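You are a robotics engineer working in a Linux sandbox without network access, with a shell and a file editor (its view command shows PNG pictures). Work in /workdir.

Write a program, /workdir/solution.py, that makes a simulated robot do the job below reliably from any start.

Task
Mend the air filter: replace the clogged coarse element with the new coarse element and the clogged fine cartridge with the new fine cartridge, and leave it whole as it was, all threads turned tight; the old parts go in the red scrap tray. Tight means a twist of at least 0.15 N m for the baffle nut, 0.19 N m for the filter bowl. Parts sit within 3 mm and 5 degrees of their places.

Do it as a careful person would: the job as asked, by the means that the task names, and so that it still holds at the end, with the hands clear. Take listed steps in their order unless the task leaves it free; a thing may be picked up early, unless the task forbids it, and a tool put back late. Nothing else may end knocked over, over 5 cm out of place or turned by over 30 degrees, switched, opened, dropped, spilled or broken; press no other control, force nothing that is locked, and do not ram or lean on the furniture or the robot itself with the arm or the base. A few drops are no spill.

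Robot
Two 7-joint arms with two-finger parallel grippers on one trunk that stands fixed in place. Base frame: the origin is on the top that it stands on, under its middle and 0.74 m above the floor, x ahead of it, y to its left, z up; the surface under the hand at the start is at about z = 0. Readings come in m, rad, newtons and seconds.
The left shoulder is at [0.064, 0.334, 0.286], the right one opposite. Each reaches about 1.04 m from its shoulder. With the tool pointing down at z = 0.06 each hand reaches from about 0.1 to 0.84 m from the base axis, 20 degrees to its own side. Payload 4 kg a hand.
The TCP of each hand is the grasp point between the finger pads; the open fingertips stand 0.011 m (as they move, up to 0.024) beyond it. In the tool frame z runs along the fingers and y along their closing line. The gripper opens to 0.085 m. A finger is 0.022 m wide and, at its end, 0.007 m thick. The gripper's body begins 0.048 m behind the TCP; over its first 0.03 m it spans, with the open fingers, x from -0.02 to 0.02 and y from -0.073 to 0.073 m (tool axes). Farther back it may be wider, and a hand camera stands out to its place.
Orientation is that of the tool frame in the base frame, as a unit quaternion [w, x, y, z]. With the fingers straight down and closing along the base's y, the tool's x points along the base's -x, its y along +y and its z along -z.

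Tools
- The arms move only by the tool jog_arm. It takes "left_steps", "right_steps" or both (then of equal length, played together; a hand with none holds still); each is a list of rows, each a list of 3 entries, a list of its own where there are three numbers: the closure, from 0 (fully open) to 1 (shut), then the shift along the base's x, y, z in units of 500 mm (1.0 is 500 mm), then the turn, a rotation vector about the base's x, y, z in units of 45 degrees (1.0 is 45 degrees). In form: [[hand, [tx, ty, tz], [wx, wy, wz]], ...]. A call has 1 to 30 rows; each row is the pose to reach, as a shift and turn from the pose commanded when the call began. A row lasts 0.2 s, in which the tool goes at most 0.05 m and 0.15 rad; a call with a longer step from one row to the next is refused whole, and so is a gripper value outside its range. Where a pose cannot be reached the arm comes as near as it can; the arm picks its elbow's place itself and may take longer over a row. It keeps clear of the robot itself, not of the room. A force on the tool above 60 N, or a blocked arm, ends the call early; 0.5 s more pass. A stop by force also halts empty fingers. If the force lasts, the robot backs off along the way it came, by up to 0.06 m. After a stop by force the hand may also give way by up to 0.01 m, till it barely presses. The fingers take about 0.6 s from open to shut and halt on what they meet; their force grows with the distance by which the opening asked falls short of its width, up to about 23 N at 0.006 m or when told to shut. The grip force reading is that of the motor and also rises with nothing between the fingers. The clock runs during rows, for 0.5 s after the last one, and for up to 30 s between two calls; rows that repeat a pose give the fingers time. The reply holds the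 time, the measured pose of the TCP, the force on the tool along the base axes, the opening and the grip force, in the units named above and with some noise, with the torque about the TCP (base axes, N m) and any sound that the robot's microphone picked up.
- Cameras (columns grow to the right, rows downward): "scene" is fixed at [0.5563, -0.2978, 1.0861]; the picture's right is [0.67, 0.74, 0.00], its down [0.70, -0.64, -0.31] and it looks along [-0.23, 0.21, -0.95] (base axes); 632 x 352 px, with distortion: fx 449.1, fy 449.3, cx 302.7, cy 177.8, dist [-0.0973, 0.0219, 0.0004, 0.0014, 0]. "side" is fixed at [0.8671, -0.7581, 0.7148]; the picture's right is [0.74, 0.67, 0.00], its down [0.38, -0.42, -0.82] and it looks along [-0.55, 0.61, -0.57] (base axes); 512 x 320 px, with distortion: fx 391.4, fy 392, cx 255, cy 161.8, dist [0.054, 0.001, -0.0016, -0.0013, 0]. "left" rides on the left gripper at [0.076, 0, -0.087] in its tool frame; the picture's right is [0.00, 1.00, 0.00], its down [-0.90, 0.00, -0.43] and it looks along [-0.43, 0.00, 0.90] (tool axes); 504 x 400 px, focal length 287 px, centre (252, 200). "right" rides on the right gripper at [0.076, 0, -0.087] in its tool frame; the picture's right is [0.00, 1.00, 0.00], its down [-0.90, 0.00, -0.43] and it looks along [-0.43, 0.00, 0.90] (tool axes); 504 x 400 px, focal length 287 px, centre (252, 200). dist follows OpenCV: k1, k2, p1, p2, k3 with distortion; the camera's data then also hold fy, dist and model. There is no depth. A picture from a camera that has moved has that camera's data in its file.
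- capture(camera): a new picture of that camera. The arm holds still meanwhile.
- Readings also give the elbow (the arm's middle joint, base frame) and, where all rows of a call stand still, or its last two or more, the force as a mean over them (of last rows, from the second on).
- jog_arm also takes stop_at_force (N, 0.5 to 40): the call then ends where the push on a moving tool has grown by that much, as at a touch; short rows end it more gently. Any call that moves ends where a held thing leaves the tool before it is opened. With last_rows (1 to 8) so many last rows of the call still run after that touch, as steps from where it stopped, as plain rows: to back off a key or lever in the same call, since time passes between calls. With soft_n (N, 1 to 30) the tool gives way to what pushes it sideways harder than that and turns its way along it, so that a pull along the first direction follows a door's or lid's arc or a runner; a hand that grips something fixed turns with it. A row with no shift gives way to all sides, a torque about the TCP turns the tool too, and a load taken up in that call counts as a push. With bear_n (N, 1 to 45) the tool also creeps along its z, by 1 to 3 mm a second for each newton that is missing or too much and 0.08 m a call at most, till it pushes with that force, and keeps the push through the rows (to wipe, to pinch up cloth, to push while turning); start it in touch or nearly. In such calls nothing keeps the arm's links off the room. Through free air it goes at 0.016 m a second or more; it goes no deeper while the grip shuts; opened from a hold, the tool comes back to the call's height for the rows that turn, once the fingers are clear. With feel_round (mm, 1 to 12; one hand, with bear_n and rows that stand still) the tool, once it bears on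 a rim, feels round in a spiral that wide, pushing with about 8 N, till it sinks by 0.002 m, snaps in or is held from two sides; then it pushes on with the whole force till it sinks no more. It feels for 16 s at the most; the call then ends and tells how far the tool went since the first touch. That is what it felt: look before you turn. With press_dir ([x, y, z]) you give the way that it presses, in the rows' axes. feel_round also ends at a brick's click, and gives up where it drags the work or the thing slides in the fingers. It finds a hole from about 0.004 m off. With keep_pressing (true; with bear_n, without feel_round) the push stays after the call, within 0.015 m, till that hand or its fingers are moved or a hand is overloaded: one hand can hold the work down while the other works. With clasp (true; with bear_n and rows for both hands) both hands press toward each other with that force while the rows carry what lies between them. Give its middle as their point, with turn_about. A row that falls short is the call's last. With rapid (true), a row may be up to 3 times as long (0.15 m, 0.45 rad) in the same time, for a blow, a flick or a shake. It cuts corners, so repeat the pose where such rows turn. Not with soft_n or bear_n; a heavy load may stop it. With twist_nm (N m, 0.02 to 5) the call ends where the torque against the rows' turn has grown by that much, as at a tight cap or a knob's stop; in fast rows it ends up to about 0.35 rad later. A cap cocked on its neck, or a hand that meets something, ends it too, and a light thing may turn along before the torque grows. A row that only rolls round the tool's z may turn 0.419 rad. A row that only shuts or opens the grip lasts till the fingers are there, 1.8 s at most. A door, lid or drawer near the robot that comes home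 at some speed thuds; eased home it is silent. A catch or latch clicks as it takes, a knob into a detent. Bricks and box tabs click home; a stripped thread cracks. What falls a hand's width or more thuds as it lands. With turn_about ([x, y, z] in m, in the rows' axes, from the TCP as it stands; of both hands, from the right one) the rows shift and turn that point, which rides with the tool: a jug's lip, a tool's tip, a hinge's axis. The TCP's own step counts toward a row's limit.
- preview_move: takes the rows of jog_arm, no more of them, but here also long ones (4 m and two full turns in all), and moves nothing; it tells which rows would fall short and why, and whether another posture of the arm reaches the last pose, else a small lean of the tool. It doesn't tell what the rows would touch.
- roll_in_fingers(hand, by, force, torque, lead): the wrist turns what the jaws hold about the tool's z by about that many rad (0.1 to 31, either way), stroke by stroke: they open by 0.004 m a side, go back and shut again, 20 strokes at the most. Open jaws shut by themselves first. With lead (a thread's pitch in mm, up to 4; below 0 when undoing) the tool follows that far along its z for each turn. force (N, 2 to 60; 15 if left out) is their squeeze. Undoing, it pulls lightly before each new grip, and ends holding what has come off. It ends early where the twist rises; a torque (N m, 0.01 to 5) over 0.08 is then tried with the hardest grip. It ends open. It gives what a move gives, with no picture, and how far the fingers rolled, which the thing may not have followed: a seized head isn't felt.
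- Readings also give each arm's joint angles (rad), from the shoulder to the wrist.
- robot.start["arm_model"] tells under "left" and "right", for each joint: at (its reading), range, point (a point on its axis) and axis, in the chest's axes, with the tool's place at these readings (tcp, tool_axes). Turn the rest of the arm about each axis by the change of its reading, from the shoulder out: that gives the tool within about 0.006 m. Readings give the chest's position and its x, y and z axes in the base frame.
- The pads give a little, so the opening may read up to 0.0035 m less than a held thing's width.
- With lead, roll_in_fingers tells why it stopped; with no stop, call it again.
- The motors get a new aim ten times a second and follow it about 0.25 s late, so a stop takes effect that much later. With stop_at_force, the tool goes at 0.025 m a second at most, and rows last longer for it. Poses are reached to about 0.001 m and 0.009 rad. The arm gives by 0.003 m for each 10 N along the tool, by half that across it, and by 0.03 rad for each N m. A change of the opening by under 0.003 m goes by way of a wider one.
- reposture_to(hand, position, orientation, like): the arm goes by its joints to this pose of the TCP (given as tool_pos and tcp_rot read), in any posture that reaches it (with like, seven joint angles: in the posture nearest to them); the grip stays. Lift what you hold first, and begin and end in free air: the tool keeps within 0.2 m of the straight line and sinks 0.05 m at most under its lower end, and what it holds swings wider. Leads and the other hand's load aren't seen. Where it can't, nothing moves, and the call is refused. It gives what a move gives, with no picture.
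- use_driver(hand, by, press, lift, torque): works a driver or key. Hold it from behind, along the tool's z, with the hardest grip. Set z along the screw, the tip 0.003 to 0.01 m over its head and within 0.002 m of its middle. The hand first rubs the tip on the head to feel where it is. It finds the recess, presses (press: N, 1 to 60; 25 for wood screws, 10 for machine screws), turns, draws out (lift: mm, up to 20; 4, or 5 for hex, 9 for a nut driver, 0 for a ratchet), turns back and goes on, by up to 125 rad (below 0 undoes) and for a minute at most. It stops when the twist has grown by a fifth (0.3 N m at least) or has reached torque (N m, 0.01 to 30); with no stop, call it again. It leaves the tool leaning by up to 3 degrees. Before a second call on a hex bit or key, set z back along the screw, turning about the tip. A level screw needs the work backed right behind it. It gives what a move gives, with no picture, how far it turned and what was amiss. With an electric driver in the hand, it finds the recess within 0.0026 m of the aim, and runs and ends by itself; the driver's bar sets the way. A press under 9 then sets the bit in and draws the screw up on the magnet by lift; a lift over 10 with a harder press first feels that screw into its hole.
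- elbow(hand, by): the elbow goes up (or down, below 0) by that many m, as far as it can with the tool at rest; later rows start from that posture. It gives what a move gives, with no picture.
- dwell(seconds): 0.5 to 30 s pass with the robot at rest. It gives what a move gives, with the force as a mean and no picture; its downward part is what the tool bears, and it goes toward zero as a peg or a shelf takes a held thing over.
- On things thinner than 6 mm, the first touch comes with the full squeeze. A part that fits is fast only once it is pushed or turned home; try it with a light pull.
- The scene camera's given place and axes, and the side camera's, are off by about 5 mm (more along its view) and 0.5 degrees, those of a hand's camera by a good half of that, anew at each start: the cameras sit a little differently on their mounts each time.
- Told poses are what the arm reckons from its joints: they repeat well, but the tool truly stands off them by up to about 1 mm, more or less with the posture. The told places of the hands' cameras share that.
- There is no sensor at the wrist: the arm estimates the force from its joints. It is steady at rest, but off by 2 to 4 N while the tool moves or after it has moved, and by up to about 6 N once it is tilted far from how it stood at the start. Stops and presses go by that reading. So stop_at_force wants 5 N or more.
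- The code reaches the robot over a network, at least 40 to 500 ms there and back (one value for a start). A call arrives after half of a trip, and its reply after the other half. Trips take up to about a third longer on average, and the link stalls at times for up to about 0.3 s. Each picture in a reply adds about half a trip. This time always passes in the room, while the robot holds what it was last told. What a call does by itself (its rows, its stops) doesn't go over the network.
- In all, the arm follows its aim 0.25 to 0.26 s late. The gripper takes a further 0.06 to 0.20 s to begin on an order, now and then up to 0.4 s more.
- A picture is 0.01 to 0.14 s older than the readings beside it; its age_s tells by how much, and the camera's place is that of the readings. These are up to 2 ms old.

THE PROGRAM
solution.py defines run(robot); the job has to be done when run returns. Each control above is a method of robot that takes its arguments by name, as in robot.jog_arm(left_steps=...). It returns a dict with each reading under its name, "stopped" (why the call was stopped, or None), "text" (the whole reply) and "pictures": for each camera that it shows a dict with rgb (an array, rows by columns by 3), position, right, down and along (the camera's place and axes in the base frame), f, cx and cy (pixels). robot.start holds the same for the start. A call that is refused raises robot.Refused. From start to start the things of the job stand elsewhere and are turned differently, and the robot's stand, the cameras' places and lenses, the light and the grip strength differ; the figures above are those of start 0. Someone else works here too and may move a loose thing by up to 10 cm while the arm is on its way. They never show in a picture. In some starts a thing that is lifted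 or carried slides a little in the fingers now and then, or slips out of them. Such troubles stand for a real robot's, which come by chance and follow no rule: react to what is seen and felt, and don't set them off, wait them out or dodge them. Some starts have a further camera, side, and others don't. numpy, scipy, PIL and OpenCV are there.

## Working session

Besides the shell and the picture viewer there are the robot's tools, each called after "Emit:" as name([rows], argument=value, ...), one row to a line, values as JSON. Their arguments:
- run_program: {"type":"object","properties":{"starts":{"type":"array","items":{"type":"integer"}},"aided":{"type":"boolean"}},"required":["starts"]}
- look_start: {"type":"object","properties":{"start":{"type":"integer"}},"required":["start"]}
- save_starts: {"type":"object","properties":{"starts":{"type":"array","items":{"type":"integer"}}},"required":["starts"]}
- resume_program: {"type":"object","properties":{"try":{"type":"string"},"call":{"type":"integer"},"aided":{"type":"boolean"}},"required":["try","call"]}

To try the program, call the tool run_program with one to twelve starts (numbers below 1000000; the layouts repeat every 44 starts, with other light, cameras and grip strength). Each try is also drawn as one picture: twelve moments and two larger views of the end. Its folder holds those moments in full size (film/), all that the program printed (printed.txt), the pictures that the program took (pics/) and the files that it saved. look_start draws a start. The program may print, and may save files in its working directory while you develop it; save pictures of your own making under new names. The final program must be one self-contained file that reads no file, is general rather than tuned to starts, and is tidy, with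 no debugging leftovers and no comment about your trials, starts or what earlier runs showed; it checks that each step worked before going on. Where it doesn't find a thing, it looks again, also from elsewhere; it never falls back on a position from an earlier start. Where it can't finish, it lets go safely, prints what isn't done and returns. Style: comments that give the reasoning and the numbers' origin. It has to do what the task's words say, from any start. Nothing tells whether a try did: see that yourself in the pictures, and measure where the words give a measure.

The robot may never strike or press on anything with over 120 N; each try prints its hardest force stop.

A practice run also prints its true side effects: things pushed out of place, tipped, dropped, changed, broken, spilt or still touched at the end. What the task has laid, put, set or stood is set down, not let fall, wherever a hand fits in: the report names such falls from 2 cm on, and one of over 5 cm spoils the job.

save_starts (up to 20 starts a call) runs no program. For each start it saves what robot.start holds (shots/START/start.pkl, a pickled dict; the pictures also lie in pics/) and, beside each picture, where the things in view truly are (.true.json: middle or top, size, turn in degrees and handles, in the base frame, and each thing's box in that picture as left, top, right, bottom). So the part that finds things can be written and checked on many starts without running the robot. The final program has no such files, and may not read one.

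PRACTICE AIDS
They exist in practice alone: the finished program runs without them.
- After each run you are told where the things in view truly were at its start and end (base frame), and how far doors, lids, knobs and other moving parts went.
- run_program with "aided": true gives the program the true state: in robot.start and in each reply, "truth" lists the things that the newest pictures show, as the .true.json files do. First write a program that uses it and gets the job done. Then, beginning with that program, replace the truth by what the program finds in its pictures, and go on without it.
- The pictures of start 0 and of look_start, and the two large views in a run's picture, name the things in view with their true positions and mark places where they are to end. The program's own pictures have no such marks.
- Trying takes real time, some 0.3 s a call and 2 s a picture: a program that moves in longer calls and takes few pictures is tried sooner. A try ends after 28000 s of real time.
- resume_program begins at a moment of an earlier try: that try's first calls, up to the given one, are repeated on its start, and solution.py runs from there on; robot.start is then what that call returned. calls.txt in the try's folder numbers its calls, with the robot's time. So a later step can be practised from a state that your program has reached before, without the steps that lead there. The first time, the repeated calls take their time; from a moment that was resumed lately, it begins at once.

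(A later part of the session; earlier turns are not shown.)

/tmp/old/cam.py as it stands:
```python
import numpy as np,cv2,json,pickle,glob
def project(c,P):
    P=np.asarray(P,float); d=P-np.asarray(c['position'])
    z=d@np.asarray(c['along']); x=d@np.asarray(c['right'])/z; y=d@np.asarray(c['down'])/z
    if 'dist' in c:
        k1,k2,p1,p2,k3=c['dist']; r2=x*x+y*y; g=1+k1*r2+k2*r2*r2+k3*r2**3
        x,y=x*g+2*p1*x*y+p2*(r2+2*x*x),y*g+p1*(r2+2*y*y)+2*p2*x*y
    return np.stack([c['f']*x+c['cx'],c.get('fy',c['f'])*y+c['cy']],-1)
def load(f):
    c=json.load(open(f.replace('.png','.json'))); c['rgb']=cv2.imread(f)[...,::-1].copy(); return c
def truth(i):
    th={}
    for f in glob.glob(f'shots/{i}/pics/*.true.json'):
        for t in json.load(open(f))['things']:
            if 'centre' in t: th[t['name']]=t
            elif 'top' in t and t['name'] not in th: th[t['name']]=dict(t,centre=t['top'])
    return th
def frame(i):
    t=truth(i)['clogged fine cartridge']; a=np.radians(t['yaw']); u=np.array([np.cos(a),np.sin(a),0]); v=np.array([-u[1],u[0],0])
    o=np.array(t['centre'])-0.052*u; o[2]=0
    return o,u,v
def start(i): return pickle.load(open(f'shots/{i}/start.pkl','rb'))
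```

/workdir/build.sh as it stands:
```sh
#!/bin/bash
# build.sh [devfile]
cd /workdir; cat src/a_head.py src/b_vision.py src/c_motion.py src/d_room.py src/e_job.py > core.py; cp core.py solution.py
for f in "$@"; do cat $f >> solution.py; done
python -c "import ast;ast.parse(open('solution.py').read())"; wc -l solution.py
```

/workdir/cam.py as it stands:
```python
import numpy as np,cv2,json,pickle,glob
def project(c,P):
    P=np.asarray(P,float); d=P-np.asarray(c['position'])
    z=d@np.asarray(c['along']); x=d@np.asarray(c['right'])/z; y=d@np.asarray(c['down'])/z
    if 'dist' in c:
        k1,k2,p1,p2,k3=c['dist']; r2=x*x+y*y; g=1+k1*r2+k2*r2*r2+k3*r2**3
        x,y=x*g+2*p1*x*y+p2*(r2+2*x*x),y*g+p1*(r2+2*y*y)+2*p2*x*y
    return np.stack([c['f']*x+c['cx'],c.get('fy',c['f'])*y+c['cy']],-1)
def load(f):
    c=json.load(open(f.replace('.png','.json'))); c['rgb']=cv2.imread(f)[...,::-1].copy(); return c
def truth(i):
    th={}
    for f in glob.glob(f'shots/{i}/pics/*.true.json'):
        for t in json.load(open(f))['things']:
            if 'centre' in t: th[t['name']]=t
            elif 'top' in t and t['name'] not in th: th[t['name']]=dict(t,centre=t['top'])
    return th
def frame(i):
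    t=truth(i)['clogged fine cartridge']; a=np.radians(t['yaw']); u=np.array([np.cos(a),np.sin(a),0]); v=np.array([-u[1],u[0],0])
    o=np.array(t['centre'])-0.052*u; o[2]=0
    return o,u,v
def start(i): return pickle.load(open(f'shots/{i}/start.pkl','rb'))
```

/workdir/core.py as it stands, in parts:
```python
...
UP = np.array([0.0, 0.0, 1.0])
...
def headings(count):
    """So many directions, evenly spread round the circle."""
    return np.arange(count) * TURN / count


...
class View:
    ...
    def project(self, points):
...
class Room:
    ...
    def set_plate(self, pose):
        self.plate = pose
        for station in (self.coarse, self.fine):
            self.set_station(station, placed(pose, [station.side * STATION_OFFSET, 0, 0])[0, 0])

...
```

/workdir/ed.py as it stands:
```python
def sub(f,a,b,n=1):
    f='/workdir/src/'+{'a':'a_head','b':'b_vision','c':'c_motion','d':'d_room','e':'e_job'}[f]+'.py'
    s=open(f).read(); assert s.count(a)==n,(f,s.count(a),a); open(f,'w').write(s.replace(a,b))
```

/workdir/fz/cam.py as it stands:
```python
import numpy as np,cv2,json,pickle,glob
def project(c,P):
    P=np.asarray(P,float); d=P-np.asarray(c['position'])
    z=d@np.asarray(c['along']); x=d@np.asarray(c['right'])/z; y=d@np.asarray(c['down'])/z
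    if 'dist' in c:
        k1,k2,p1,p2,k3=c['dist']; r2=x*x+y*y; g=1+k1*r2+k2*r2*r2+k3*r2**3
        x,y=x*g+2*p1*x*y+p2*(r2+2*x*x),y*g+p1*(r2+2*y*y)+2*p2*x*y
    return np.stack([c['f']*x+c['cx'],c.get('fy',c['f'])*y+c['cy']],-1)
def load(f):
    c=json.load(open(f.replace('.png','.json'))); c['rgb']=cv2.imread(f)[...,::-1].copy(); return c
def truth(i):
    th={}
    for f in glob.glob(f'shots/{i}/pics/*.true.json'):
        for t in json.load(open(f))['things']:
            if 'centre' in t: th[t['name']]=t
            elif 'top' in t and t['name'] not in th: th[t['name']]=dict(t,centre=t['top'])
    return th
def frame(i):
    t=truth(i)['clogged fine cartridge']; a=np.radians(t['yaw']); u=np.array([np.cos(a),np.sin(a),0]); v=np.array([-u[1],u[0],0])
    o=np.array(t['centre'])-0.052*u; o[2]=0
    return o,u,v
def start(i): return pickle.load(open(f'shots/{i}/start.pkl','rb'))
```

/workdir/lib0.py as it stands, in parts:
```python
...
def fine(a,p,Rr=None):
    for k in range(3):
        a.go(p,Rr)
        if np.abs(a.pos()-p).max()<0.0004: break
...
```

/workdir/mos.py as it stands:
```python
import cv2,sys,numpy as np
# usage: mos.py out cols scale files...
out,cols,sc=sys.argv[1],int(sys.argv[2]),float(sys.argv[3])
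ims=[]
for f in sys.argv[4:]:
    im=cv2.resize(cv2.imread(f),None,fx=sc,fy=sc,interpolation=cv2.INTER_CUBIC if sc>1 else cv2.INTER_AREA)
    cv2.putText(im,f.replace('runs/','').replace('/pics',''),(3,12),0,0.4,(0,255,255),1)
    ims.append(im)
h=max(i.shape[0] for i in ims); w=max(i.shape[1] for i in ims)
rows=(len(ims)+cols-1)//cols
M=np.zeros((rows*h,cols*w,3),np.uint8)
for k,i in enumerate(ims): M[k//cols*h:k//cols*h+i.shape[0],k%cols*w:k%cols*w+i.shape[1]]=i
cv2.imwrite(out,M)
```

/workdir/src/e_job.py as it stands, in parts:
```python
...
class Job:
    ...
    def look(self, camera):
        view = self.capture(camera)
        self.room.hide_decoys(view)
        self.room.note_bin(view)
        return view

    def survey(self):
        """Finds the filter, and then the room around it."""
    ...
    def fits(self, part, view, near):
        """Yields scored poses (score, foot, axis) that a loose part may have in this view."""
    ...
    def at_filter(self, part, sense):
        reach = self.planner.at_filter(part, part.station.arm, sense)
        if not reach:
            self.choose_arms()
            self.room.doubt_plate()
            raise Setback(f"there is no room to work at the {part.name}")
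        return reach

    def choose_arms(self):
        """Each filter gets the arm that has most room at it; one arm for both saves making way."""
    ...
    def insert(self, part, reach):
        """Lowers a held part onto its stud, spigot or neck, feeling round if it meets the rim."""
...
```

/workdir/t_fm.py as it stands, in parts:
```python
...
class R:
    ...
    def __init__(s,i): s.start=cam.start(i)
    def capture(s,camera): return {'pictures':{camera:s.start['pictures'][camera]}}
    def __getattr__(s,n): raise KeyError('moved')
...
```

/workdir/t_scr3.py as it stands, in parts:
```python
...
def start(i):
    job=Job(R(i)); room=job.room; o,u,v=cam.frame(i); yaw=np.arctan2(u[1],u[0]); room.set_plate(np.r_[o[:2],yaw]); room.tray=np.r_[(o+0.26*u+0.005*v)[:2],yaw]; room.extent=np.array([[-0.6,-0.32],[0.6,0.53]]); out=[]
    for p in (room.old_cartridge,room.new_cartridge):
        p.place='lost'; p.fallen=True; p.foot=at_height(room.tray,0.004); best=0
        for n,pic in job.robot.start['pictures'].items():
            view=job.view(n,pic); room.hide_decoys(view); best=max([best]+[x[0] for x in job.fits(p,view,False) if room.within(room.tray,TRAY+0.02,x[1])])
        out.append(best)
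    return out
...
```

```bash
cd /workdir && python t_fm.py '[12321, 12322, 12323, 12324, 12326, 12328, 12330, 12333, 12335, 12338, 12339, 12344, 12347, 12348, 12350, 12352, 12357, 12359, 12361, 12363]' | sed 's/  */ /g'; cat > t_margin.py <<'EOF'
from t_fm import *
def two(i):
    job=Job(R(i)); r=job.room; job.survey(); o,u,v=cam.frame(i); p0=np.r_[o[:2],np.arctan2(u[1],u[0])]
    lf=r.leaflet.copy() if r.leaflet is not None else None
    r.set_plate(p0); job.choose_arms(); arms=r.coarse.arm.side[0]+r.fine.arm.side[0]
    worst=[]
    for d in [(0,0)]+[(0.008*np.cos(a),0.008*np.sin(a)) for a in headings(4)+np.pi/4]:
        r.set_plate(p0+(*d,0))
        c=[job.planner.at_filter(p,p.station.arm,s) for p,s in ((r.coarse_bowl,1),(r.nut,-1),(r.old_element,1),(r.fine_bowl,1),(r.old_cartridge,1))]
        worst.append([x.cost if x else 99 for x in c])
    return '%d %s true %s worst %s'%(i,arms,np.round(worst[0],1),np.max(worst,axis=0).round(1))
with multiprocessing.Pool(2) as P:
    for l in P.imap(two,range(44)):
        if max(map(float,l.split('worst')[1].strip(' []').split()))>2.5: print(l,flush=True)
EOF
python t_margin.py
```

```text
12321 (1) err [6. 8. 0.] ll cost [1.4, 1.4] parts [6, 6] leaf [0.04 0.19 0.05] bin [-0.45 0.41] 0.62 tray [0.26 0. ] ext [-0.59 -0.32 0.6 0.52]
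12322 (2) err [-3. 3. 1.] rr cost [1.5, 1.5] parts [5, 7] leaf [0.05 0.22 0.1 ] bin [-0.49 0.39] 0.60 tray [0.26 0. ] ext [-0.59 -0.32 0.61 0.53]
12323 (3) err [ 9. -1. -0.] ll cost [1.4, 1.4] parts [8, 15] leaf [ 0.01 0.19 -0.23] bin [-0.46 0.41] 0.62 tray [0.26 0. ] ext [-0.59 -0.32 0.6 0.53]
12324 (4) err [12. 4. 1.] rr cost [1.5, 1.5] parts [12, 12] leaf [-0.14 0.2 -0.07] bin [-0.45 0.39] 1.00 tray [0.26 0. ] ext [-0.6 -0.32 0.59 0.53]
12326 (6) err [ 15. -19. 1.] rr cost [1.5, 1.5] parts [32, 21] leaf [-0.03 0.21 0.15] bin [-0.47 0.39] 1.00 tray [ 0.26 -0. ] ext [-0.61 -0.32 0.61 0.53]
12328 (8) err [3. 1. 0.] rr cost [1.5, 1.4] parts [6, 4] leaf [0.05 0.24 0.14] bin [-0.46 0.39] 0.84 tray [0.26 0. ] ext [-0.6 -0.32 0.59 0.53]
12330 (10) err [ 5. -11. -1.] rr cost [1.4, 1.4] parts [12, 6] leaf [ 0.07 0.2 -0.19] bin [-0.48 0.39] 0.73 tray [0.27 0.01] ext [-0.62 -0.33 0.61 0.54]
12333 (13) err [ 2. 5. -1.] rr cost [1.4, 1.4] parts [10, 5] leaf [0.1 0.19 0.21] bin [-0.46 0.4 ] 0.62 tray [0.26 0.01] ext [-0.6 -0.32 0.6 0.52]
12335 (15) err [ 0. 10. 0.] rr cost [1.5, 1.4] parts [1, 6] leaf [-0.09 0.2 0.06] bin [-0.45 0.4 ] 0.91 tray [0.26 0. ] ext [-0.6 -0.32 0.6 0.53]
12338 (18) err [ -2. -10. 1.] ll cost [1.4, 1.6] parts [10, 13] leaf [-0.09 0.23 -0.12] bin [-0.47 0.4 ] 0.68 tray [0.27 0. ] ext [-0.61 -0.32 0.6 0.54]
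12339 (19) err [17. 5. 0.] ll cost [1.4, 1.4] parts [16, 15] leaf [-0.03 0.18 -0.24] bin [-0.45 0.38] 0.71 tray [0.26 0. ] ext [-0.6 -0.32 0.6 0.53]
12344 (24) err [9. 1. 0.] rr cost [1.5, 1.4] parts [11, 12] leaf [-0. 0.16 0.37] bin [-0.46 0.39] 0.67 tray [0.26 0.01] ext [-0.6 -0.32 0.6 0.54]
12347 (27) err [-3. 13. 1.] rr cost [1.5, 1.5] parts [9, 13] leaf [0.08 0.19 0.32] bin [-0.44 0.41] 0.46 tray [0.26 0. ] ext [-0.6 -0.31 0.62 0.54]
12348 (28) err [11. 13. -1.] rr cost [1.4, 1.4] parts [24, 26] leaf [ 0.04 0.23 -0.04] bin [-0.45 0.38] 0.72 tray [0.26 0.01] ext [-0.61 -0.32 0.6 0.54]
12350 (30) err [-3. 17. 0.] ll cost [1.4, 1.4] parts [20, 9] leaf [-0.07 0.25 -0.23] bin [-0.44 0.4 ] 0.75 tray [0.26 0. ] ext [-0.6 -0.32 0.62 0.53]
12352 (32) err [-14. 6. -0.] ll cost [1.4, 1.7] parts [13, 13] leaf [-0.03 0.24 -0.36] bin [-0.46 0.42] 0.68 tray [0.26 0.01] ext [-0.6 -0.31 0.59 0.55]
12357 (37) err [7. 8. 0.] rr cost [1.5, 1.4] parts [15, 11] leaf [-0.02 0.21 -0.13] bin [-0.46 0.41] 0.62 tray [0.25 0. ] ext [-0.61 -0.32 0.6 0.53]
12359 (39) err [-17. 0. -2.] rr cost [1.4, 1.4] parts [1, 16] leaf [ 0.04 0.26 -0.23] bin [-0.48 0.4 ] 0.88 tray [0.26 0.01] ext [-0.61 -0.32 0.59 0.56]
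12361 (41) err [ 5. -5. -1.] ll cost [1.4, 1.6] parts [8, 9] leaf [-0.08 0.24 0.15] bin [-0.46 0.38] 0.51 tray [0.26 0.01] ext [-0.56 -0.31 0.6 0.54]
12363 (43) err [ 8. -0. -0.] ll cost [1.4, 1.4] parts [6, 11] leaf [0.06 0.19 0.13] bin [-0.46 0.39] 0.87 tray [0.26 0.01] ext [-0.6 -0.32 0.6 0.53]
16 ll true [3.3 3.2 1.4 1.4 0.4] worst [5.2 5.4 1.5 1.4 0.4]
```

```bash
cd /workdir && python - <<'EOF'
import sys; sys.path.insert(0,'/workdir')
from ed import sub
sub('b','around = np.arange(-0.03, 0.031, 0.0015)','around = np.arange(-0.039, 0.04, 0.0015)        # the rough map can be off by 0.025 m')
EOF
./build.sh && (python mock.py 'range(0,44,2)' > m_a.txt 2>&1 & python mock.py 'range(1,44,2)' > m_b.txt 2>&1; wait); cat m_a.txt m_b.txt | grep -c "^Both"; grep -h -A1 -v -e '^Both' -e '^==' m_a.txt m_b.txt | cut -c1-120
```

```text
2345 solution.py
44
```

Emit:
save_starts(starts=[13200,13205,13207,13209,13211,13212,13214,13217,13220,13221,13222,13223,13225,13226,13229,13231,13233,13234,13235,13236])

```text
shots/13200: start.pkl, pics/000_scene.true.json, pics/000_right.true.json, pics/000_left.true.json, pics/000_side.true.json
shots/13205: start.pkl, pics/000_scene.true.json, pics/000_right.true.json, pics/000_left.true.json, pics/000_side.true.json
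shots/13207: start.pkl, pics/000_scene.true.json, pics/000_right.true.json, pics/000_left.true.json, pics/000_side.true.json
shots/13209: start.pkl, pics/000_scene.true.json, pics/000_right.true.json, pics/000_left.true.json, pics/000_side.true.json
shots/13211: start.pkl, pics/000_scene.true.json, pics/000_right.true.json, pics/000_left.true.json, pics/000_side.true.json
shots/13212: start.pkl, pics/000_scene.true.json, pics/000_right.true.json, pics/000_left.true.json, pics/000_side.true.json
shots/13214: start.pkl, pics/000_scene.true.json, pics/000_right.true.json, pics/000_left.true.json, pics/000_side.true.json
shots/13217: start.pkl, pics/000_scene.true.json, pics/000_right.true.json, pics/000_left.true.json, pics/000_side.true.json
shots/13220: start.pkl, pics/000_scene.true.json, pics/000_right.true.json, pics/000_left.true.json, pics/000_side.true.json
shots/13221: start.pkl, pics/000_scene.true.json, pics/000_right.true.json, pics/000_left.true.json, pics/000_side.true.json
shots/13222: start.pkl, pics/000_scene.true.json, pics/000_right.true.json, pics/000_left.true.json, pics/000_side.true.json
shots/13223: start.pkl, pics/000_scene.true.json, pics/000_right.true.json, pics/000_left.true.json, pics/000_side.true.json
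shots/13225: start.pkl, pics/000_scene.true.json, pics/000_right.true.json, pics/000_left.true.json, pics/000_side.true.json
shots/13226: start.pkl, pics/000_scene.true.json, pics/000_right.true.json, pics/000_left.true.json, pics/000_side.true.json
shots/13229: start.pkl, pics/000_scene.true.json, pics/000_right.true.json, pics/000_left.true.json, pics/000_side.true.json
shots/13231: start.pkl, pics/000_scene.true.json, pics/000_right.true.json, pics/000_left.true.json, pics/000_side.true.json
shots/13233: start.pkl, pics/000_scene.true.json, pics/000_right.true.json, pics/000_left.true.json, pics/000_side.true.json
shots/13234: start.pkl, pics/000_scene.true.json, pics/000_right.true.json, pics/000_left.true.json, pics/000_side.true.json
shots/13235: start.pkl, pics/000_scene.true.json, pics/000_right.true.json, pics/000_left.true.json, pics/000_side.true.json
shots/13236: start.pkl, pics/000_scene.true.json, pics/000_right.true.json, pics/000_left.true.json, pics/000_side.true.json
```

```bash
cd /workdir && python t_fm.py '[13200, 13205, 13207, 13209, 13211, 13212, 13214, 13217, 13220, 13221, 13222, 13223, 13225, 13226, 13229, 13231, 13233, 13234, 13235, 13236]' | sed 's/  */ /g'; cp solution.py cand_059.py; rm -rf src_v9; cp -r src src_v9
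```

```text
13200 (0) err [ 2. -2. -1.] rr cost [1.5, 1.5] parts [4, 6] leaf [ 0.02 0.16 -0.09] bin [-0.48 0.39] 0.62 tray [0.26 0.01] ext [-0.59 -0.32 0.59 0.53]
13205 (5) err [4. 5. 1.] rr cost [1.4, 1.4] parts [5, 10] leaf [0.03 0.26 0.2 ] bin [-0.51 0.38] 0.23 tray [ 0.26 -0. ] ext [-0.6 -0.32 0.6 0.52]
13207 (7) err [ 6. -1. 0.] rr cost [1.4, 1.4] parts [5, 11] leaf [ 0.07 0.13 -0.16] bin [-0.46 0.4 ] 0.62 tray [0.26 0. ] ext [-0.6 -0.33 0.59 0.53]
13209 (9) err [ 3. -4. -0.] rr cost [1.5, 1.5] parts [8, 5] leaf [ 0.11 0.13 -0.06] bin [-0.47 0.41] 0.33 tray [0.26 0. ] ext [-0.6 -0.32 0.6 0.53]
13211 (11) err [ 6. -1. -1.] rr cost [1.4, 1.4] parts [4, 7] leaf [0.1 0.18 0.3 ] bin None 0.20 tray [0.26 0.01] ext [-0.59 -0.33 0.6 0.53]
13212 (12) err [1. 3. 1.] rr cost [1.4, 1.4] parts [1, 2] leaf [ 0.07 0.11 -0.17] bin [-0.46 0.41] 0.62 tray [ 0.26 -0.01] ext [-0.6 -0.33 0.6 0.53]
13214 (14) err [ 1. 3. -0.] rr cost [1.5, 1.5] parts [9, 3] leaf [0.13 0.16 0.23] bin [-0.51 0.35] 0.38 tray [0.26 0.01] ext [-0.6 -0.32 0.6 0.54]
13217 (17) err [-4. 3. 0.] rr cost [1.5, 1.5] parts [9, 3] leaf [ 0.1 0.18 -0.01] bin None 0.20 tray [0.26 0. ] ext [-0.59 -0.32 0.6 0.53]
13220 (20) err [10. -0. 1.] rr cost [1.4, 1.5] parts [16, 2] leaf [-0.05 0.13 -0.01] bin [-0.43 0.28] 0.24 tray [0.26 0. ] ext [-0.58 -0.32 0.6 0.52]
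13221 (21) err [-7. 1. 0.] rr cost [1.5, 1.5] parts [12, 9] leaf [ 0.08 0.09 -0. ] bin [-0.47 0.41] 0.62 tray [0.26 0. ] ext [-0.6 -0.32 0.6 0.53]
13222 (22) err [-5. 1. -0.] rr cost [1.5, 1.5] parts [0, 2] leaf [0.05 0.19 0.12] bin None 0.20 tray [0.26 0. ] ext [-0.58 -0.32 0.6 0.53]
13223 (23) err [ 5. -4. 0.] rr cost [1.3, 1.4] parts [12, 7] leaf [-0.02 0.13 0.1 ] bin None 0.20 tray [0.26 0. ] ext [-0.59 -0.31 0.61 0.53]
13225 (25) err [-6. 5. -1.] rr cost [1.4, 1.4] parts [4, 5] leaf [-0.09 0.11 -0.07] bin [-0.46 0.39] 0.62 tray [0.26 0.01] ext [-0.61 -0.33 0.61 0.54]
13226 (26) err [10. -3. -0.] rr cost [1.4, 1.4] parts [16, 13] leaf [0.09 0.16 0.07] bin [-0.46 0.4 ] 0.62 tray [0.26 0. ] ext [-0.59 -0.31 0.6 0.53]
13229 (29) err [ 4. -6. 0.] rr cost [1.5, 1.5] parts [19, 9] leaf [0.07 0.19 0.13] bin [-0.45 0.39] 0.62 tray [0.26 0. ] ext [-0.59 -0.33 0.6 0.53]
13231 (31) err [4. 3. 0.] rr cost [1.4, 1.4] parts [6, 4] leaf [0.07 0.16 0.07] bin [-0.45 0.41] 0.40 tray [0.26 0. ] ext [-0.59 -0.32 0.6 0.53]
13233 (33) err [ 4. -1. 0.] rr cost [1.4, 1.5] parts [2, 3] leaf [-0.05 0.12 -0.15] bin [-0.4 0.32] 0.25 tray [0.26 0.01] ext [-0.59 -0.32 0.6 0.54]
13234 (34) err [-6. 1. -1.] rr cost [1.5, 1.5] parts [7, 5] leaf [0.03 0.25 0.29] bin None 0.20 tray [0.26 0.01] ext [-0.6 -0.32 0.6 0.53]
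13235 (35) err [ 3. -3. -0.] rr cost [1.4, 1.4] parts [485, 5] leaf [ 0.01 0.12 -0.04] bin [-0.46 0.39] 0.62 tray [0.26 0.01] ext [-0.61 -0.33 0.61 0.53]
13236 (36) err [3. 2. 0.] rr cost [1.5, 1.5] parts [3, 2] leaf [-0.01 0.19 -0.36] bin [-0.47 0.4 ] 0.62 tray [0.26 0.01] ext [-0.6 -0.32 0.6 0.53]
```

Emit:
run_program(starts=[4026,4027,4028,4029,4030,4031,4032,4033,4034,4035,4036,4037])

```text
start 4026: the program ran to its end; ended at 835 s after 289 calls; force stops 0; side effects: none; picture: runs/061_start4026/film.png
truly, at the start (base frame, m): new coarse element middle [0.118, -0.24, 0.017], turned -98.0 degrees; new fine cartridge middle [0.306, -0.238, 0.028], turned 155.0 degrees; baffle nut middle [0.318, -0.1, 0.102], turned 0.0 degrees; filter bowl middle [0.318, -0.1, 0.109], turned 0.0 degrees; filter bowl middle [0.422, -0.1, 0.109], turned 0.0 degrees; clogged coarse element middle [0.318, -0.1, 0.079], turned 0.0 degrees; clogged fine cartridge middle [0.422, -0.1, 0.09], turned 0.0 degrees; red scrap tray top [0.63, -0.095, 0.004], turned 0.0 degrees; filter leaflet middle [0.402, 0.186, 0.133], turned 8.0 degrees; red scrap tray middle [0.63, -0.095, 0.018], turned 0.0 degrees
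truly, at the end (base frame, m): new coarse element middle [0.318, -0.1, 0.079], turned -93.0 degrees; new fine cartridge middle [0.422, -0.1, 0.09], turned -172.0 degrees; baffle nut middle [0.318, -0.1, 0.102], turned 55.0 degrees; filter bowl middle [0.318, -0.1, 0.109], turned 83.0 degrees; filter bowl middle [0.422, -0.1, 0.109], turned 171.0 degrees; clogged coarse element middle [0.609, -0.095, 0.021], turned -11.0 degrees; clogged fine cartridge middle [0.665, -0.092, 0.032], turned -90.0 degrees; red scrap tray top [0.63, -0.095, 0.004], turned 0.0 degrees; filter leaflet middle [0.402, 0.186, 0.133], turned 8.0 degrees; red scrap tray middle [0.63, -0.095, 0.018], turned 0.0 degrees
Both inserts are replaced, all threads are tight, the old parts are scrapped.

start 4027: the program ran to its end; ended at 774 s after 278 calls; force stops 0; side effects: none; picture: runs/061_start4027/film.png
truly, at the start (base frame, m): new coarse element middle [0.066, -0.214, 0.017], turned 16.0 degrees; new fine cartridge middle [0.2, -0.052, 0.028], turned 160.0 degrees; baffle nut middle [0.318, -0.1, 0.102], turned 0.0 degrees; filter bowl middle [0.318, -0.1, 0.109], turned 0.0 degrees; filter bowl middle [0.422, -0.1, 0.109], turned 0.0 degrees; clogged coarse element middle [0.318, -0.1, 0.079], turned 0.0 degrees; clogged fine cartridge middle [0.422, -0.1, 0.09], turned 0.0 degrees; red scrap tray top [0.63, -0.095, 0.004], turned 0.0 degrees; filter leaflet middle [0.333, 0.121, 0.133], turned 7.0 degrees
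truly, at the end (base frame, m): new coarse element middle [0.318, -0.1, 0.079], turned -19.0 degrees; new fine cartridge middle [0.422, -0.1, 0.09], turned 163.0 degrees; baffle nut middle [0.318, -0.1, 0.102], turned 52.0 degrees; filter bowl middle [0.318, -0.1, 0.109], turned 22.0 degrees; filter bowl middle [0.422, -0.1, 0.109], turned 104.0 degrees; clogged coarse element middle [0.611, -0.095, 0.021], turned -11.0 degrees; clogged fine cartridge middle [0.669, -0.097, 0.032], turned -67.0 degrees; red scrap tray top [0.63, -0.095, 0.004], turned 0.0 degrees; filter leaflet middle [0.333, 0.121, 0.133], turned 7.0 degrees; red scrap tray middle [0.63, -0.095, 0.018], turned 0.0 degrees
Both inserts are replaced, all threads are tight, the old parts are scrapped.

start 4028: the program ran to its end; ended at 866 s after 288 calls; force stops 0; side effects: none; picture: runs/061_start4028/film.png
truly, at the start (base frame, m): new coarse element middle [0.183, 0.238, 0.017], turned 71.0 degrees; new fine cartridge middle [0.054, 0.128, 0.028], turned 41.0 degrees; baffle nut middle [0.2, 0.082, 0.102], turned -90.0 degrees; filter bowl middle [0.2, 0.082, 0.109], turned -90.0 degrees; filter bowl middle [0.2, -0.022, 0.109], turned -90.0 degrees; clogged coarse element middle [0.2, 0.082, 0.079], turned -90.0 degrees; clogged fine cartridge middle [0.2, -0.022, 0.09], turned -90.0 degrees; red scrap tray top [0.205, -0.23, 0.004], turned -90.0 degrees; filter leaflet middle [0.455, 0.067, 0.133], turned -69.0 degrees; red scrap tray middle [0.205, -0.23, 0.018], turned -90.0 degrees
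truly, at the end (base frame, m): new coarse element middle [0.2, 0.082, 0.079], turned 49.0 degrees; new fine cartridge middle [0.2, -0.022, 0.09], turned 20.0 degrees; baffle nut middle [0.2, 0.082, 0.102], turned -131.0 degrees; filter bowl middle [0.2, 0.082, 0.109], turned -1.0 degrees; filter bowl middle [0.2, -0.022, 0.109], turned 58.0 degrees; clogged coarse element middle [0.219, -0.214, 0.021], turned 146.0 degrees; clogged fine cartridge middle [0.208, -0.18, 0.032], turned -101.0 degrees; red scrap tray top [0.205, -0.23, 0.004], turned -90.0 degrees; filter leaflet middle [0.455, 0.067, 0.133], turned -69.0 degrees; red scrap tray middle [0.205, -0.23, 0.018], turned -90.0 degrees
Setback: the fingers shut to 0.000 m, not on the new element
Both inserts are replaced, all threads are tight, the old parts are scrapped.

start 4029: the program ran to its end; ended at 840 s after 272 calls; force stops 0; side effects: none; picture: runs/061_start4029/film.png
truly, at the start (base frame, m): new coarse element middle [0.109, -0.049, 0.017], turned -10.0 degrees; new fine cartridge middle [0.206, -0.148, 0.028], turned 17.0 degrees; baffle nut middle [0.318, -0.1, 0.102], turned 0.0 degrees; filter bowl middle [0.318, -0.1, 0.109], turned 0.0 degrees; filter bowl middle [0.422, -0.1, 0.109], turned 0.0 degrees; clogged coarse element middle [0.318, -0.1, 0.079], turned 0.0 degrees; clogged fine cartridge middle [0.422, -0.1, 0.09], turned 0.0 degrees; red scrap tray top [0.63, -0.095, 0.004], turned 0.0 degrees; filter leaflet middle [0.288, 0.114, 0.133], turned -6.0 degrees
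truly, at the end (base frame, m): new coarse element middle [0.319, -0.1, 0.079], turned 22.0 degrees; new fine cartridge middle [0.423, -0.1, 0.09], turned -39.0 degrees; baffle nut middle [0.318, -0.1, 0.102], turned 24.0 degrees; filter bowl middle [0.318, -0.1, 0.109], turned 98.0 degrees; filter bowl middle [0.422, -0.1, 0.109], turned 133.0 degrees; clogged coarse element middle [0.612, -0.095, 0.021], turned -11.0 degrees; clogged fine cartridge middle [0.667, -0.095, 0.032], turned -68.0 degrees; red scrap tray top [0.63, -0.095, 0.004], turned 0.0 degrees; filter leaflet middle [0.288, 0.114, 0.133], turned -6.0 degrees; red scrap tray middle [0.63, -0.095, 0.018], turned 0.0 degrees
Both inserts are replaced, all threads are tight, the old parts are scrapped.

start 4030: the program ran to its end; ended at 926 s after 297 calls; force stops 0; side effects: none; picture: runs/061_start4030/film.png
truly, at the start (base frame, m): new coarse element middle [0.188, 0.097, 0.017], turned -168.0 degrees; new fine cartridge middle [0.239, -0.186, 0.028], turned 2.0 degrees; baffle nut middle [0.318, -0.1, 0.102], turned 0.0 degrees; filter bowl middle [0.318, -0.1, 0.109], turned 0.0 degrees; filter bowl middle [0.422, -0.1, 0.109], turned 0.0 degrees; clogged coarse element middle [0.318, -0.1, 0.079], turned 0.0 degrees; clogged fine cartridge middle [0.422, -0.1, 0.09], turned 0.0 degrees; red scrap tray top [0.63, -0.095, 0.004], turned 0.0 degrees; filter leaflet middle [0.456, 0.152, 0.133], turned 3.0 degrees; red scrap tray middle [0.63, -0.095, 0.018], turned 0.0 degrees
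truly, at the end (base frame, m): new coarse element middle [0.319, -0.1, 0.079], turned 49.0 degrees; new fine cartridge middle [0.421, -0.1, 0.09], turned -19.0 degrees; baffle nut middle [0.318, -0.1, 0.102], turned 37.0 degrees; filter bowl middle [0.318, -0.1, 0.109], turned 68.0 degrees; filter bowl middle [0.422, -0.1, 0.109], turned 147.0 degrees; clogged coarse element middle [0.613, -0.095, 0.021], turned -11.0 degrees; clogged fine cartridge middle [0.671, -0.092, 0.032], turned -90.0 degrees; red scrap tray top [0.63, -0.095, 0.004], turned 0.0 degrees; filter leaflet middle [0.456, 0.152, 0.133], turned 3.0 degrees; red scrap tray middle [0.63, -0.095, 0.018], turned 0.0 degrees
Both inserts are replaced, all threads are tight, the old parts are scrapped.

start 4031: the program ran to its end; ended at 845 s after 282 calls; force stops 0; side effects: none; picture: runs/061_start4031/film.png
truly, at the start (base frame, m): new coarse element middle [0.216, 0.218, 0.017], turned 171.0 degrees; new fine cartridge middle [0.303, 0.265, 0.028], turned 32.0 degrees; baffle nut middle [0.2, 0.082, 0.102], turned -90.0 degrees; filter bowl middle [0.2, 0.082, 0.109], turned -90.0 degrees; filter bowl middle [0.2, -0.022, 0.109], turned -90.0 degrees; clogged coarse element middle [0.2, 0.082, 0.079], turned -90.0 degrees; clogged fine cartridge middle [0.2, -0.022, 0.09], turned -90.0 degrees; red scrap tray top [0.205, -0.23, 0.004], turned -90.0 degrees; filter leaflet middle [0.474, -0.009, 0.133], turned -70.0 degrees; parts bin middle [0.6, 0.49, 0.063], turned -87.0 degrees; red scrap tray middle [0.205, -0.23, 0.018], turned -90.0 degrees
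truly, at the end (base frame, m): new coarse element middle [0.199, 0.083, 0.079], turned 147.0 degrees; new fine cartridge middle [0.2, -0.021, 0.09], turned 37.0 degrees; baffle nut middle [0.2, 0.082, 0.102], turned -92.0 degrees; filter bowl middle [0.2, 0.082, 0.109], turned -77.0 degrees; filter bowl middle [0.2, -0.022, 0.109], turned 44.0 degrees; clogged coarse element middle [0.197, -0.196, 0.021], turned -145.0 degrees; clogged fine cartridge middle [0.231, -0.207, 0.032], turned -178.0 degrees; red scrap tray top [0.205, -0.23, 0.004], turned -90.0 degrees; filter leaflet middle [0.474, -0.009, 0.133], turned -70.0 degrees; red scrap tray middle [0.205, -0.23, 0.018], turned -90.0 degrees
Setback: the fingers shut to 0.000 m, not on the new cartridge
Both inserts are replaced, all threads are tight, the old parts are scrapped.

start 4032: the program ran to its end; ended at 746 s after 248 calls; force stops 0; side effects: none; picture: runs/061_start4032/film.png
truly, at the start (base frame, m): new coarse element middle [0.233, 0.299, 0.017], turned -46.0 degrees; new fine cartridge middle [0.354, 0.14, 0.028], turned 93.0 degrees; baffle nut middle [0.2, 0.082, 0.102], turned -90.0 degrees; filter bowl middle [0.2, 0.082, 0.109], turned -90.0 degrees; filter bowl middle [0.2, -0.022, 0.109], turned -90.0 degrees; clogged coarse element middle [0.2, 0.082, 0.079], turned -90.0 degrees; clogged fine cartridge middle [0.2, -0.022, 0.09], turned -90.0 degrees; red scrap tray top [0.205, -0.23, 0.004], turned -90.0 degrees; filter leaflet middle [0.53, -0.012, 0.133], turned -93.0 degrees
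truly, at the end (base frame, m): new coarse element middle [0.2, 0.082, 0.079], turned -71.0 degrees; new fine cartridge middle [0.2, -0.022, 0.09], turned 81.0 degrees; baffle nut middle [0.2, 0.082, 0.102], turned -38.0 degrees; filter bowl middle [0.2, 0.082, 0.109], turned 27.0 degrees; filter bowl middle [0.2, -0.022, 0.109], turned -10.0 degrees; clogged coarse element middle [0.198, -0.195, 0.021], turned -147.0 degrees; clogged fine cartridge middle [0.229, -0.21, 0.032], turned 180.0 degrees; red scrap tray top [0.205, -0.23, 0.004], turned -90.0 degrees; filter leaflet middle [0.53, -0.012, 0.133], turned -93.0 degrees; red scrap tray middle [0.205, -0.23, 0.018], turned -90.0 degrees
Both inserts are replaced, all threads are tight, the old parts are scrapped.

start 4033: the program ran to its end; ended at 847 s after 296 calls; force stops 0; side effects: none; picture: runs/061_start4033/film.png
truly, at the start (base frame, m): new coarse element middle [0.148, 0.101, 0.017], turned 34.0 degrees; new fine cartridge middle [0.048, -0.216, 0.028], turned -42.0 degrees; baffle nut middle [0.318, -0.1, 0.102], turned 0.0 degrees; filter bowl middle [0.318, -0.1, 0.109], turned 0.0 degrees; filter bowl middle [0.422, -0.1, 0.109], turned 0.0 degrees; clogged coarse element middle [0.318, -0.1, 0.079], turned 0.0 degrees; clogged fine cartridge middle [0.422, -0.1, 0.09], turned 0.0 degrees; red scrap tray top [0.63, -0.095, 0.004], turned 0.0 degrees; filter leaflet middle [0.421, 0.185, 0.133], turned 8.0 degrees; red scrap tray middle [0.63, -0.095, 0.018], turned 0.0 degrees
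truly, at the end (base frame, m): new coarse element middle [0.319, -0.101, 0.079], turned -69.0 degrees; new fine cartridge middle [0.423, -0.1, 0.09], turned -87.0 degrees; baffle nut middle [0.318, -0.1, 0.102], turned 45.0 degrees; filter bowl middle [0.318, -0.1, 0.109], turned 56.0 degrees; filter bowl middle [0.422, -0.1, 0.109], turned 113.0 degrees; clogged coarse element middle [0.615, -0.093, 0.021], turned -11.0 degrees; clogged fine cartridge middle [0.675, -0.096, 0.032], turned -90.0 degrees; red scrap tray top [0.63, -0.095, 0.004], turned 0.0 degrees; filter leaflet middle [0.421, 0.185, 0.133], turned 8.0 degrees; red scrap tray middle [0.63, -0.095, 0.018], turned 0.0 degrees
Both inserts are replaced, all threads are tight, the old parts are scrapped.

start 4034: the program ran to its end; ended at 840 s after 295 calls; force stops 0; side effects: none; picture: runs/061_start4034/film.png
truly, at the start (base frame, m): new coarse element middle [0.174, 0.15, 0.017], turned 147.0 degrees; new fine cartridge middle [0.119, -0.062, 0.028], turned 81.0 degrees; baffle nut middle [0.2, -0.018, 0.102], turned -90.0 degrees; filter bowl middle [0.2, -0.018, 0.109], turned -90.0 degrees; filter bowl middle [0.2, -0.122, 0.109], turned -90.0 degrees; clogged coarse element middle [0.2, -0.018, 0.079], turned -90.0 degrees; clogged fine cartridge middle [0.2, -0.122, 0.09], turned -90.0 degrees; red scrap tray top [0.205, -0.33, 0.004], turned -90.0 degrees; filter leaflet middle [0.539, -0.014, 0.133], turned -103.0 degrees
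truly, at the end (base frame, m): new coarse element middle [0.2, -0.018, 0.079], turned 76.0 degrees; new fine cartridge middle [0.2, -0.123, 0.09], turned 93.0 degrees; baffle nut middle [0.2, -0.018, 0.102], turned -1.0 degrees; filter bowl middle [0.2, -0.018, 0.109], turned 14.0 degrees; filter bowl middle [0.2, -0.122, 0.109], turned -45.0 degrees; clogged coarse element middle [0.205, -0.311, 0.021], turned -113.0 degrees; clogged fine cartridge middle [0.206, -0.369, 0.032], turned -147.0 degrees; red scrap tray top [0.205, -0.33, 0.004], turned -90.0 degrees; filter leaflet middle [0.539, -0.014, 0.133], turned -103.0 degrees; red scrap tray middle [0.205, -0.33, 0.018], turned -90.0 degrees
Both inserts are replaced, all threads are tight, the old parts are scrapped.

start 4035: the program ran to its end; ended at 873 s after 309 calls; force stops 0; side effects: none; picture: runs/061_start4035/film.png
truly, at the start (base frame, m): new coarse element middle [0.482, -0.021, 0.017], turned 12.0 degrees; new fine cartridge middle [0.045, -0.167, 0.028], turned 93.0 degrees; baffle nut middle [0.318, -0.1, 0.102], turned 0.0 degrees; filter bowl middle [0.318, -0.1, 0.109], turned 0.0 degrees; filter bowl middle [0.422, -0.1, 0.109], turned 0.0 degrees; clogged coarse element middle [0.318, -0.1, 0.079], turned 0.0 degrees; clogged fine cartridge middle [0.422, -0.1, 0.09], turned 0.0 degrees; red scrap tray top [0.63, -0.095, 0.004], turned 0.0 degrees; filter leaflet middle [0.427, 0.154, 0.133], turned 4.0 degrees; red scrap tray middle [0.63, -0.095, 0.018], turned 0.0 degrees
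truly, at the end (base frame, m): new coarse element middle [0.318, -0.1, 0.079], turned -34.0 degrees; new fine cartridge middle [0.423, -0.1, 0.09], turned -50.0 degrees; baffle nut middle [0.318, -0.1, 0.102], turned 14.0 degrees; filter bowl middle [0.318, -0.1, 0.109], turned 20.0 degrees; filter bowl middle [0.422, -0.1, 0.109], turned 118.0 degrees; clogged coarse element middle [0.612, -0.097, 0.021], turned -11.0 degrees; clogged fine cartridge middle [0.666, -0.096, 0.032], turned -71.0 degrees; red scrap tray top [0.63, -0.095, 0.004], turned 0.0 degrees; filter leaflet middle [0.427, 0.154, 0.133], turned 4.0 degrees; red scrap tray middle [0.63, -0.095, 0.018], turned 0.0 degrees
Setback: the fingers shut to 0.000 m, not on the new cartridge
Setback: the new cartridge slipped out of the fingers
Both inserts are replaced, all threads are tight, the old parts are scrapped.

start 4036: the program ran to its end; ended at 1042 s after 349 calls; force stops 0; side effects: none; picture: runs/061_start4036/film.png
truly, at the start (base frame, m): new coarse element middle [0.16, 0.034, 0.017], turned 122.0 degrees; new fine cartridge middle [0.304, -0.192, 0.028], turned 167.0 degrees; baffle nut middle [0.2, -0.118, 0.102], turned -90.0 degrees; filter bowl middle [0.2, -0.118, 0.109], turned -90.0 degrees; filter bowl middle [0.2, -0.222, 0.109], turned -90.0 degrees; clogged coarse element middle [0.2, -0.118, 0.079], turned -90.0 degrees; clogged fine cartridge middle [0.2, -0.222, 0.09], turned -90.0 degrees; red scrap tray top [0.205, -0.43, 0.004], turned -90.0 degrees; filter leaflet middle [0.516, -0.168, 0.133], turned -111.0 degrees
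truly, at the end (base frame, m): new coarse element middle [0.2, -0.118, 0.079], turned 53.0 degrees; new fine cartridge middle [0.201, -0.222, 0.09], turned 122.0 degrees; baffle nut middle [0.2, -0.118, 0.102], turned 175.0 degrees; filter bowl middle [0.2, -0.118, 0.109], turned 88.0 degrees; filter bowl middle [0.2, -0.222, 0.109], turned 104.0 degrees; clogged coarse element middle [0.207, -0.366, 0.021], turned -129.0 degrees; clogged fine cartridge middle [0.214, -0.452, 0.032], turned -104.0 degrees; red scrap tray top [0.205, -0.43, 0.004], turned -90.0 degrees; filter leaflet middle [0.516, -0.168, 0.133], turned -111.0 degrees; red scrap tray middle [0.205, -0.43, 0.018], turned -90.0 degrees
Setback: the left arm has no free way to [ 0.21 -0.42  0.1 ]
Setback: the fine filter's bowl slipped out of the fingers
Both inserts are replaced, all threads are tight, the old parts are scrapped.

start 4037: the program ran to its end; ended at 908 s after 328 calls; force stops 0; side effects: none; picture: runs/061_start4037/film.png
truly, at the start (base frame, m): new coarse element middle [0.153, -0.295, 0.017], turned 141.0 degrees; new fine cartridge middle [0.251, -0.201, 0.028], turned 86.0 degrees; baffle nut middle [0.318, -0.1, 0.102], turned 0.0 degrees; filter bowl middle [0.318, -0.1, 0.109], turned 0.0 degrees; filter bowl middle [0.422, -0.1, 0.109], turned 0.0 degrees; clogged coarse element middle [0.318, -0.1, 0.079], turned 0.0 degrees; clogged fine cartridge middle [0.422, -0.1, 0.09], turned 0.0 degrees; red scrap tray top [0.63, -0.095, 0.004], turned 0.0 degrees; filter leaflet middle [0.333, 0.124, 0.133], turned -9.0 degrees
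truly, at the end (base frame, m): new coarse element middle [0.318, -0.099, 0.079], turned 131.0 degrees; new fine cartridge middle [0.422, -0.1, 0.09], turned 64.0 degrees; baffle nut middle [0.318, -0.1, 0.102], turned 51.0 degrees; filter bowl middle [0.318, -0.1, 0.109], turned 76.0 degrees; filter bowl middle [0.422, -0.1, 0.109], turned 148.0 degrees; clogged coarse element middle [0.629, -0.088, 0.017], turned -68.0 degrees; clogged fine cartridge middle [0.593, -0.112, 0.032], turned -45.0 degrees; red scrap tray top [0.63, -0.095, 0.004], turned 0.0 degrees; filter leaflet middle [0.333, 0.124, 0.133], turned -9.0 degrees; red scrap tray middle [0.63, -0.095, 0.018], turned 0.0 degrees
Setback: the clogged element slipped out of the fingers
Setback: the new element slipped out of the fingers
Setback: the fingers shut to 0.006 m, not on the new element
Both inserts are replaced, all threads are tight, the old parts are scrapped.
```

```bash
cd /workdir && for d in runs/04[4-9]* runs/05* runs/06*; do s=${d##*start}; case $((s%44)) in 18|19|32|41) echo $d $((s%44)) $(grep -c "no free way" $d/printed.txt);; esac; done | tr '\n' ';'; cat > /tmp/t1.py <<'EOF'
import sys; sys.path.insert(0,'/workdir')
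from t_fm import *
i=13235
job=Job(R(i)); r=job.room; job.survey(); p=r.new_element; print(p.middle,p.axis,cam.truth(i%44)['new coarse element'])
views={n:job.look(n) for n in job.robot.start['pictures']}
ims=[]
for n,v in views.items():
    q=replace(p,foot=None,place='lost',axis=UP)
    f=sorted(job.fits(q,v,False),key=lambda x:-x[0])[:3]; print(n,[(round(float(a),2),b.round(3)) for a,b,c in f])
    im=job.robot.start['pictures'][n]['rgb'][...,::-1].copy()
    for P,c in((p.middle,(0,0,255)),(np.array(cam.truth(i%44)['new coarse element']['centre']),(0,255,0))): cv2.circle(im,tuple(np.clip(v.project(P),-999,999).astype(int).tolist()),14,c,1)
    cv2.imwrite(f'v/x_{n}.png',im)
EOF
python /tmp/t1.py; python mos.py v/m.png 2 1 v/x_scene.png v/x_side.png v/x_left.png v/x_right.png
```

```text
runs/045_start3054 18 0;runs/045_start3055 19 0;runs/046_start3055 19 0;runs/048_start3068 32 1;runs/048_start3077 41 0;runs/049_start3068 32 0;runs/050_start2232 32 0;runs/051_start2219 19 1;runs/051_start2232 32 0;runs/052_start2262 18 0;runs/053_start2263 19 1;runs/054_start4022 18 1;runs/054_start4023 19 0;runs/058_start4066 18 1;runs/058_start4089 41 0;runs/061_start4036 32 1;[-0.09  0.21  0.01] [1.  0.1 0. ] {'name': 'new coarse element', 'centre': [0.104, -0.239, 0.017], 'size': [0.026, 0.026, 0.034], 'yaw': 150.0, 'tilt': 0, 'foot_top_z': [0.0, 0.034]}
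scene [(0.41, array([-0.04, -0.39,  0.  ])), (0.41, array([-0.2 ,  0.17,  0.01])), (0.29, array([-0.06,  0.18,  0.  ]))]
right [(0.36, array([ 0.47, -0.15,  0.01])), (0.32, array([ 0.64, -0.14,  0.  ])), (0.29, array([ 0.48, -0.12,  0.  ]))]
left [(0.51, array([0.57, 0.05, 0.01])), (0.24, array([ 0.98, -0.02,  0.  ])), (0.24, array([ 0.61, -0.43,  0.  ]))]
side [(0.55, array([-0.01,  0.21,  0.01])), (0.42, array([ 0.33, -0.27,  0.  ])), (0.32, array([ 0.23, -0.3 ,  0.  ]))]
```

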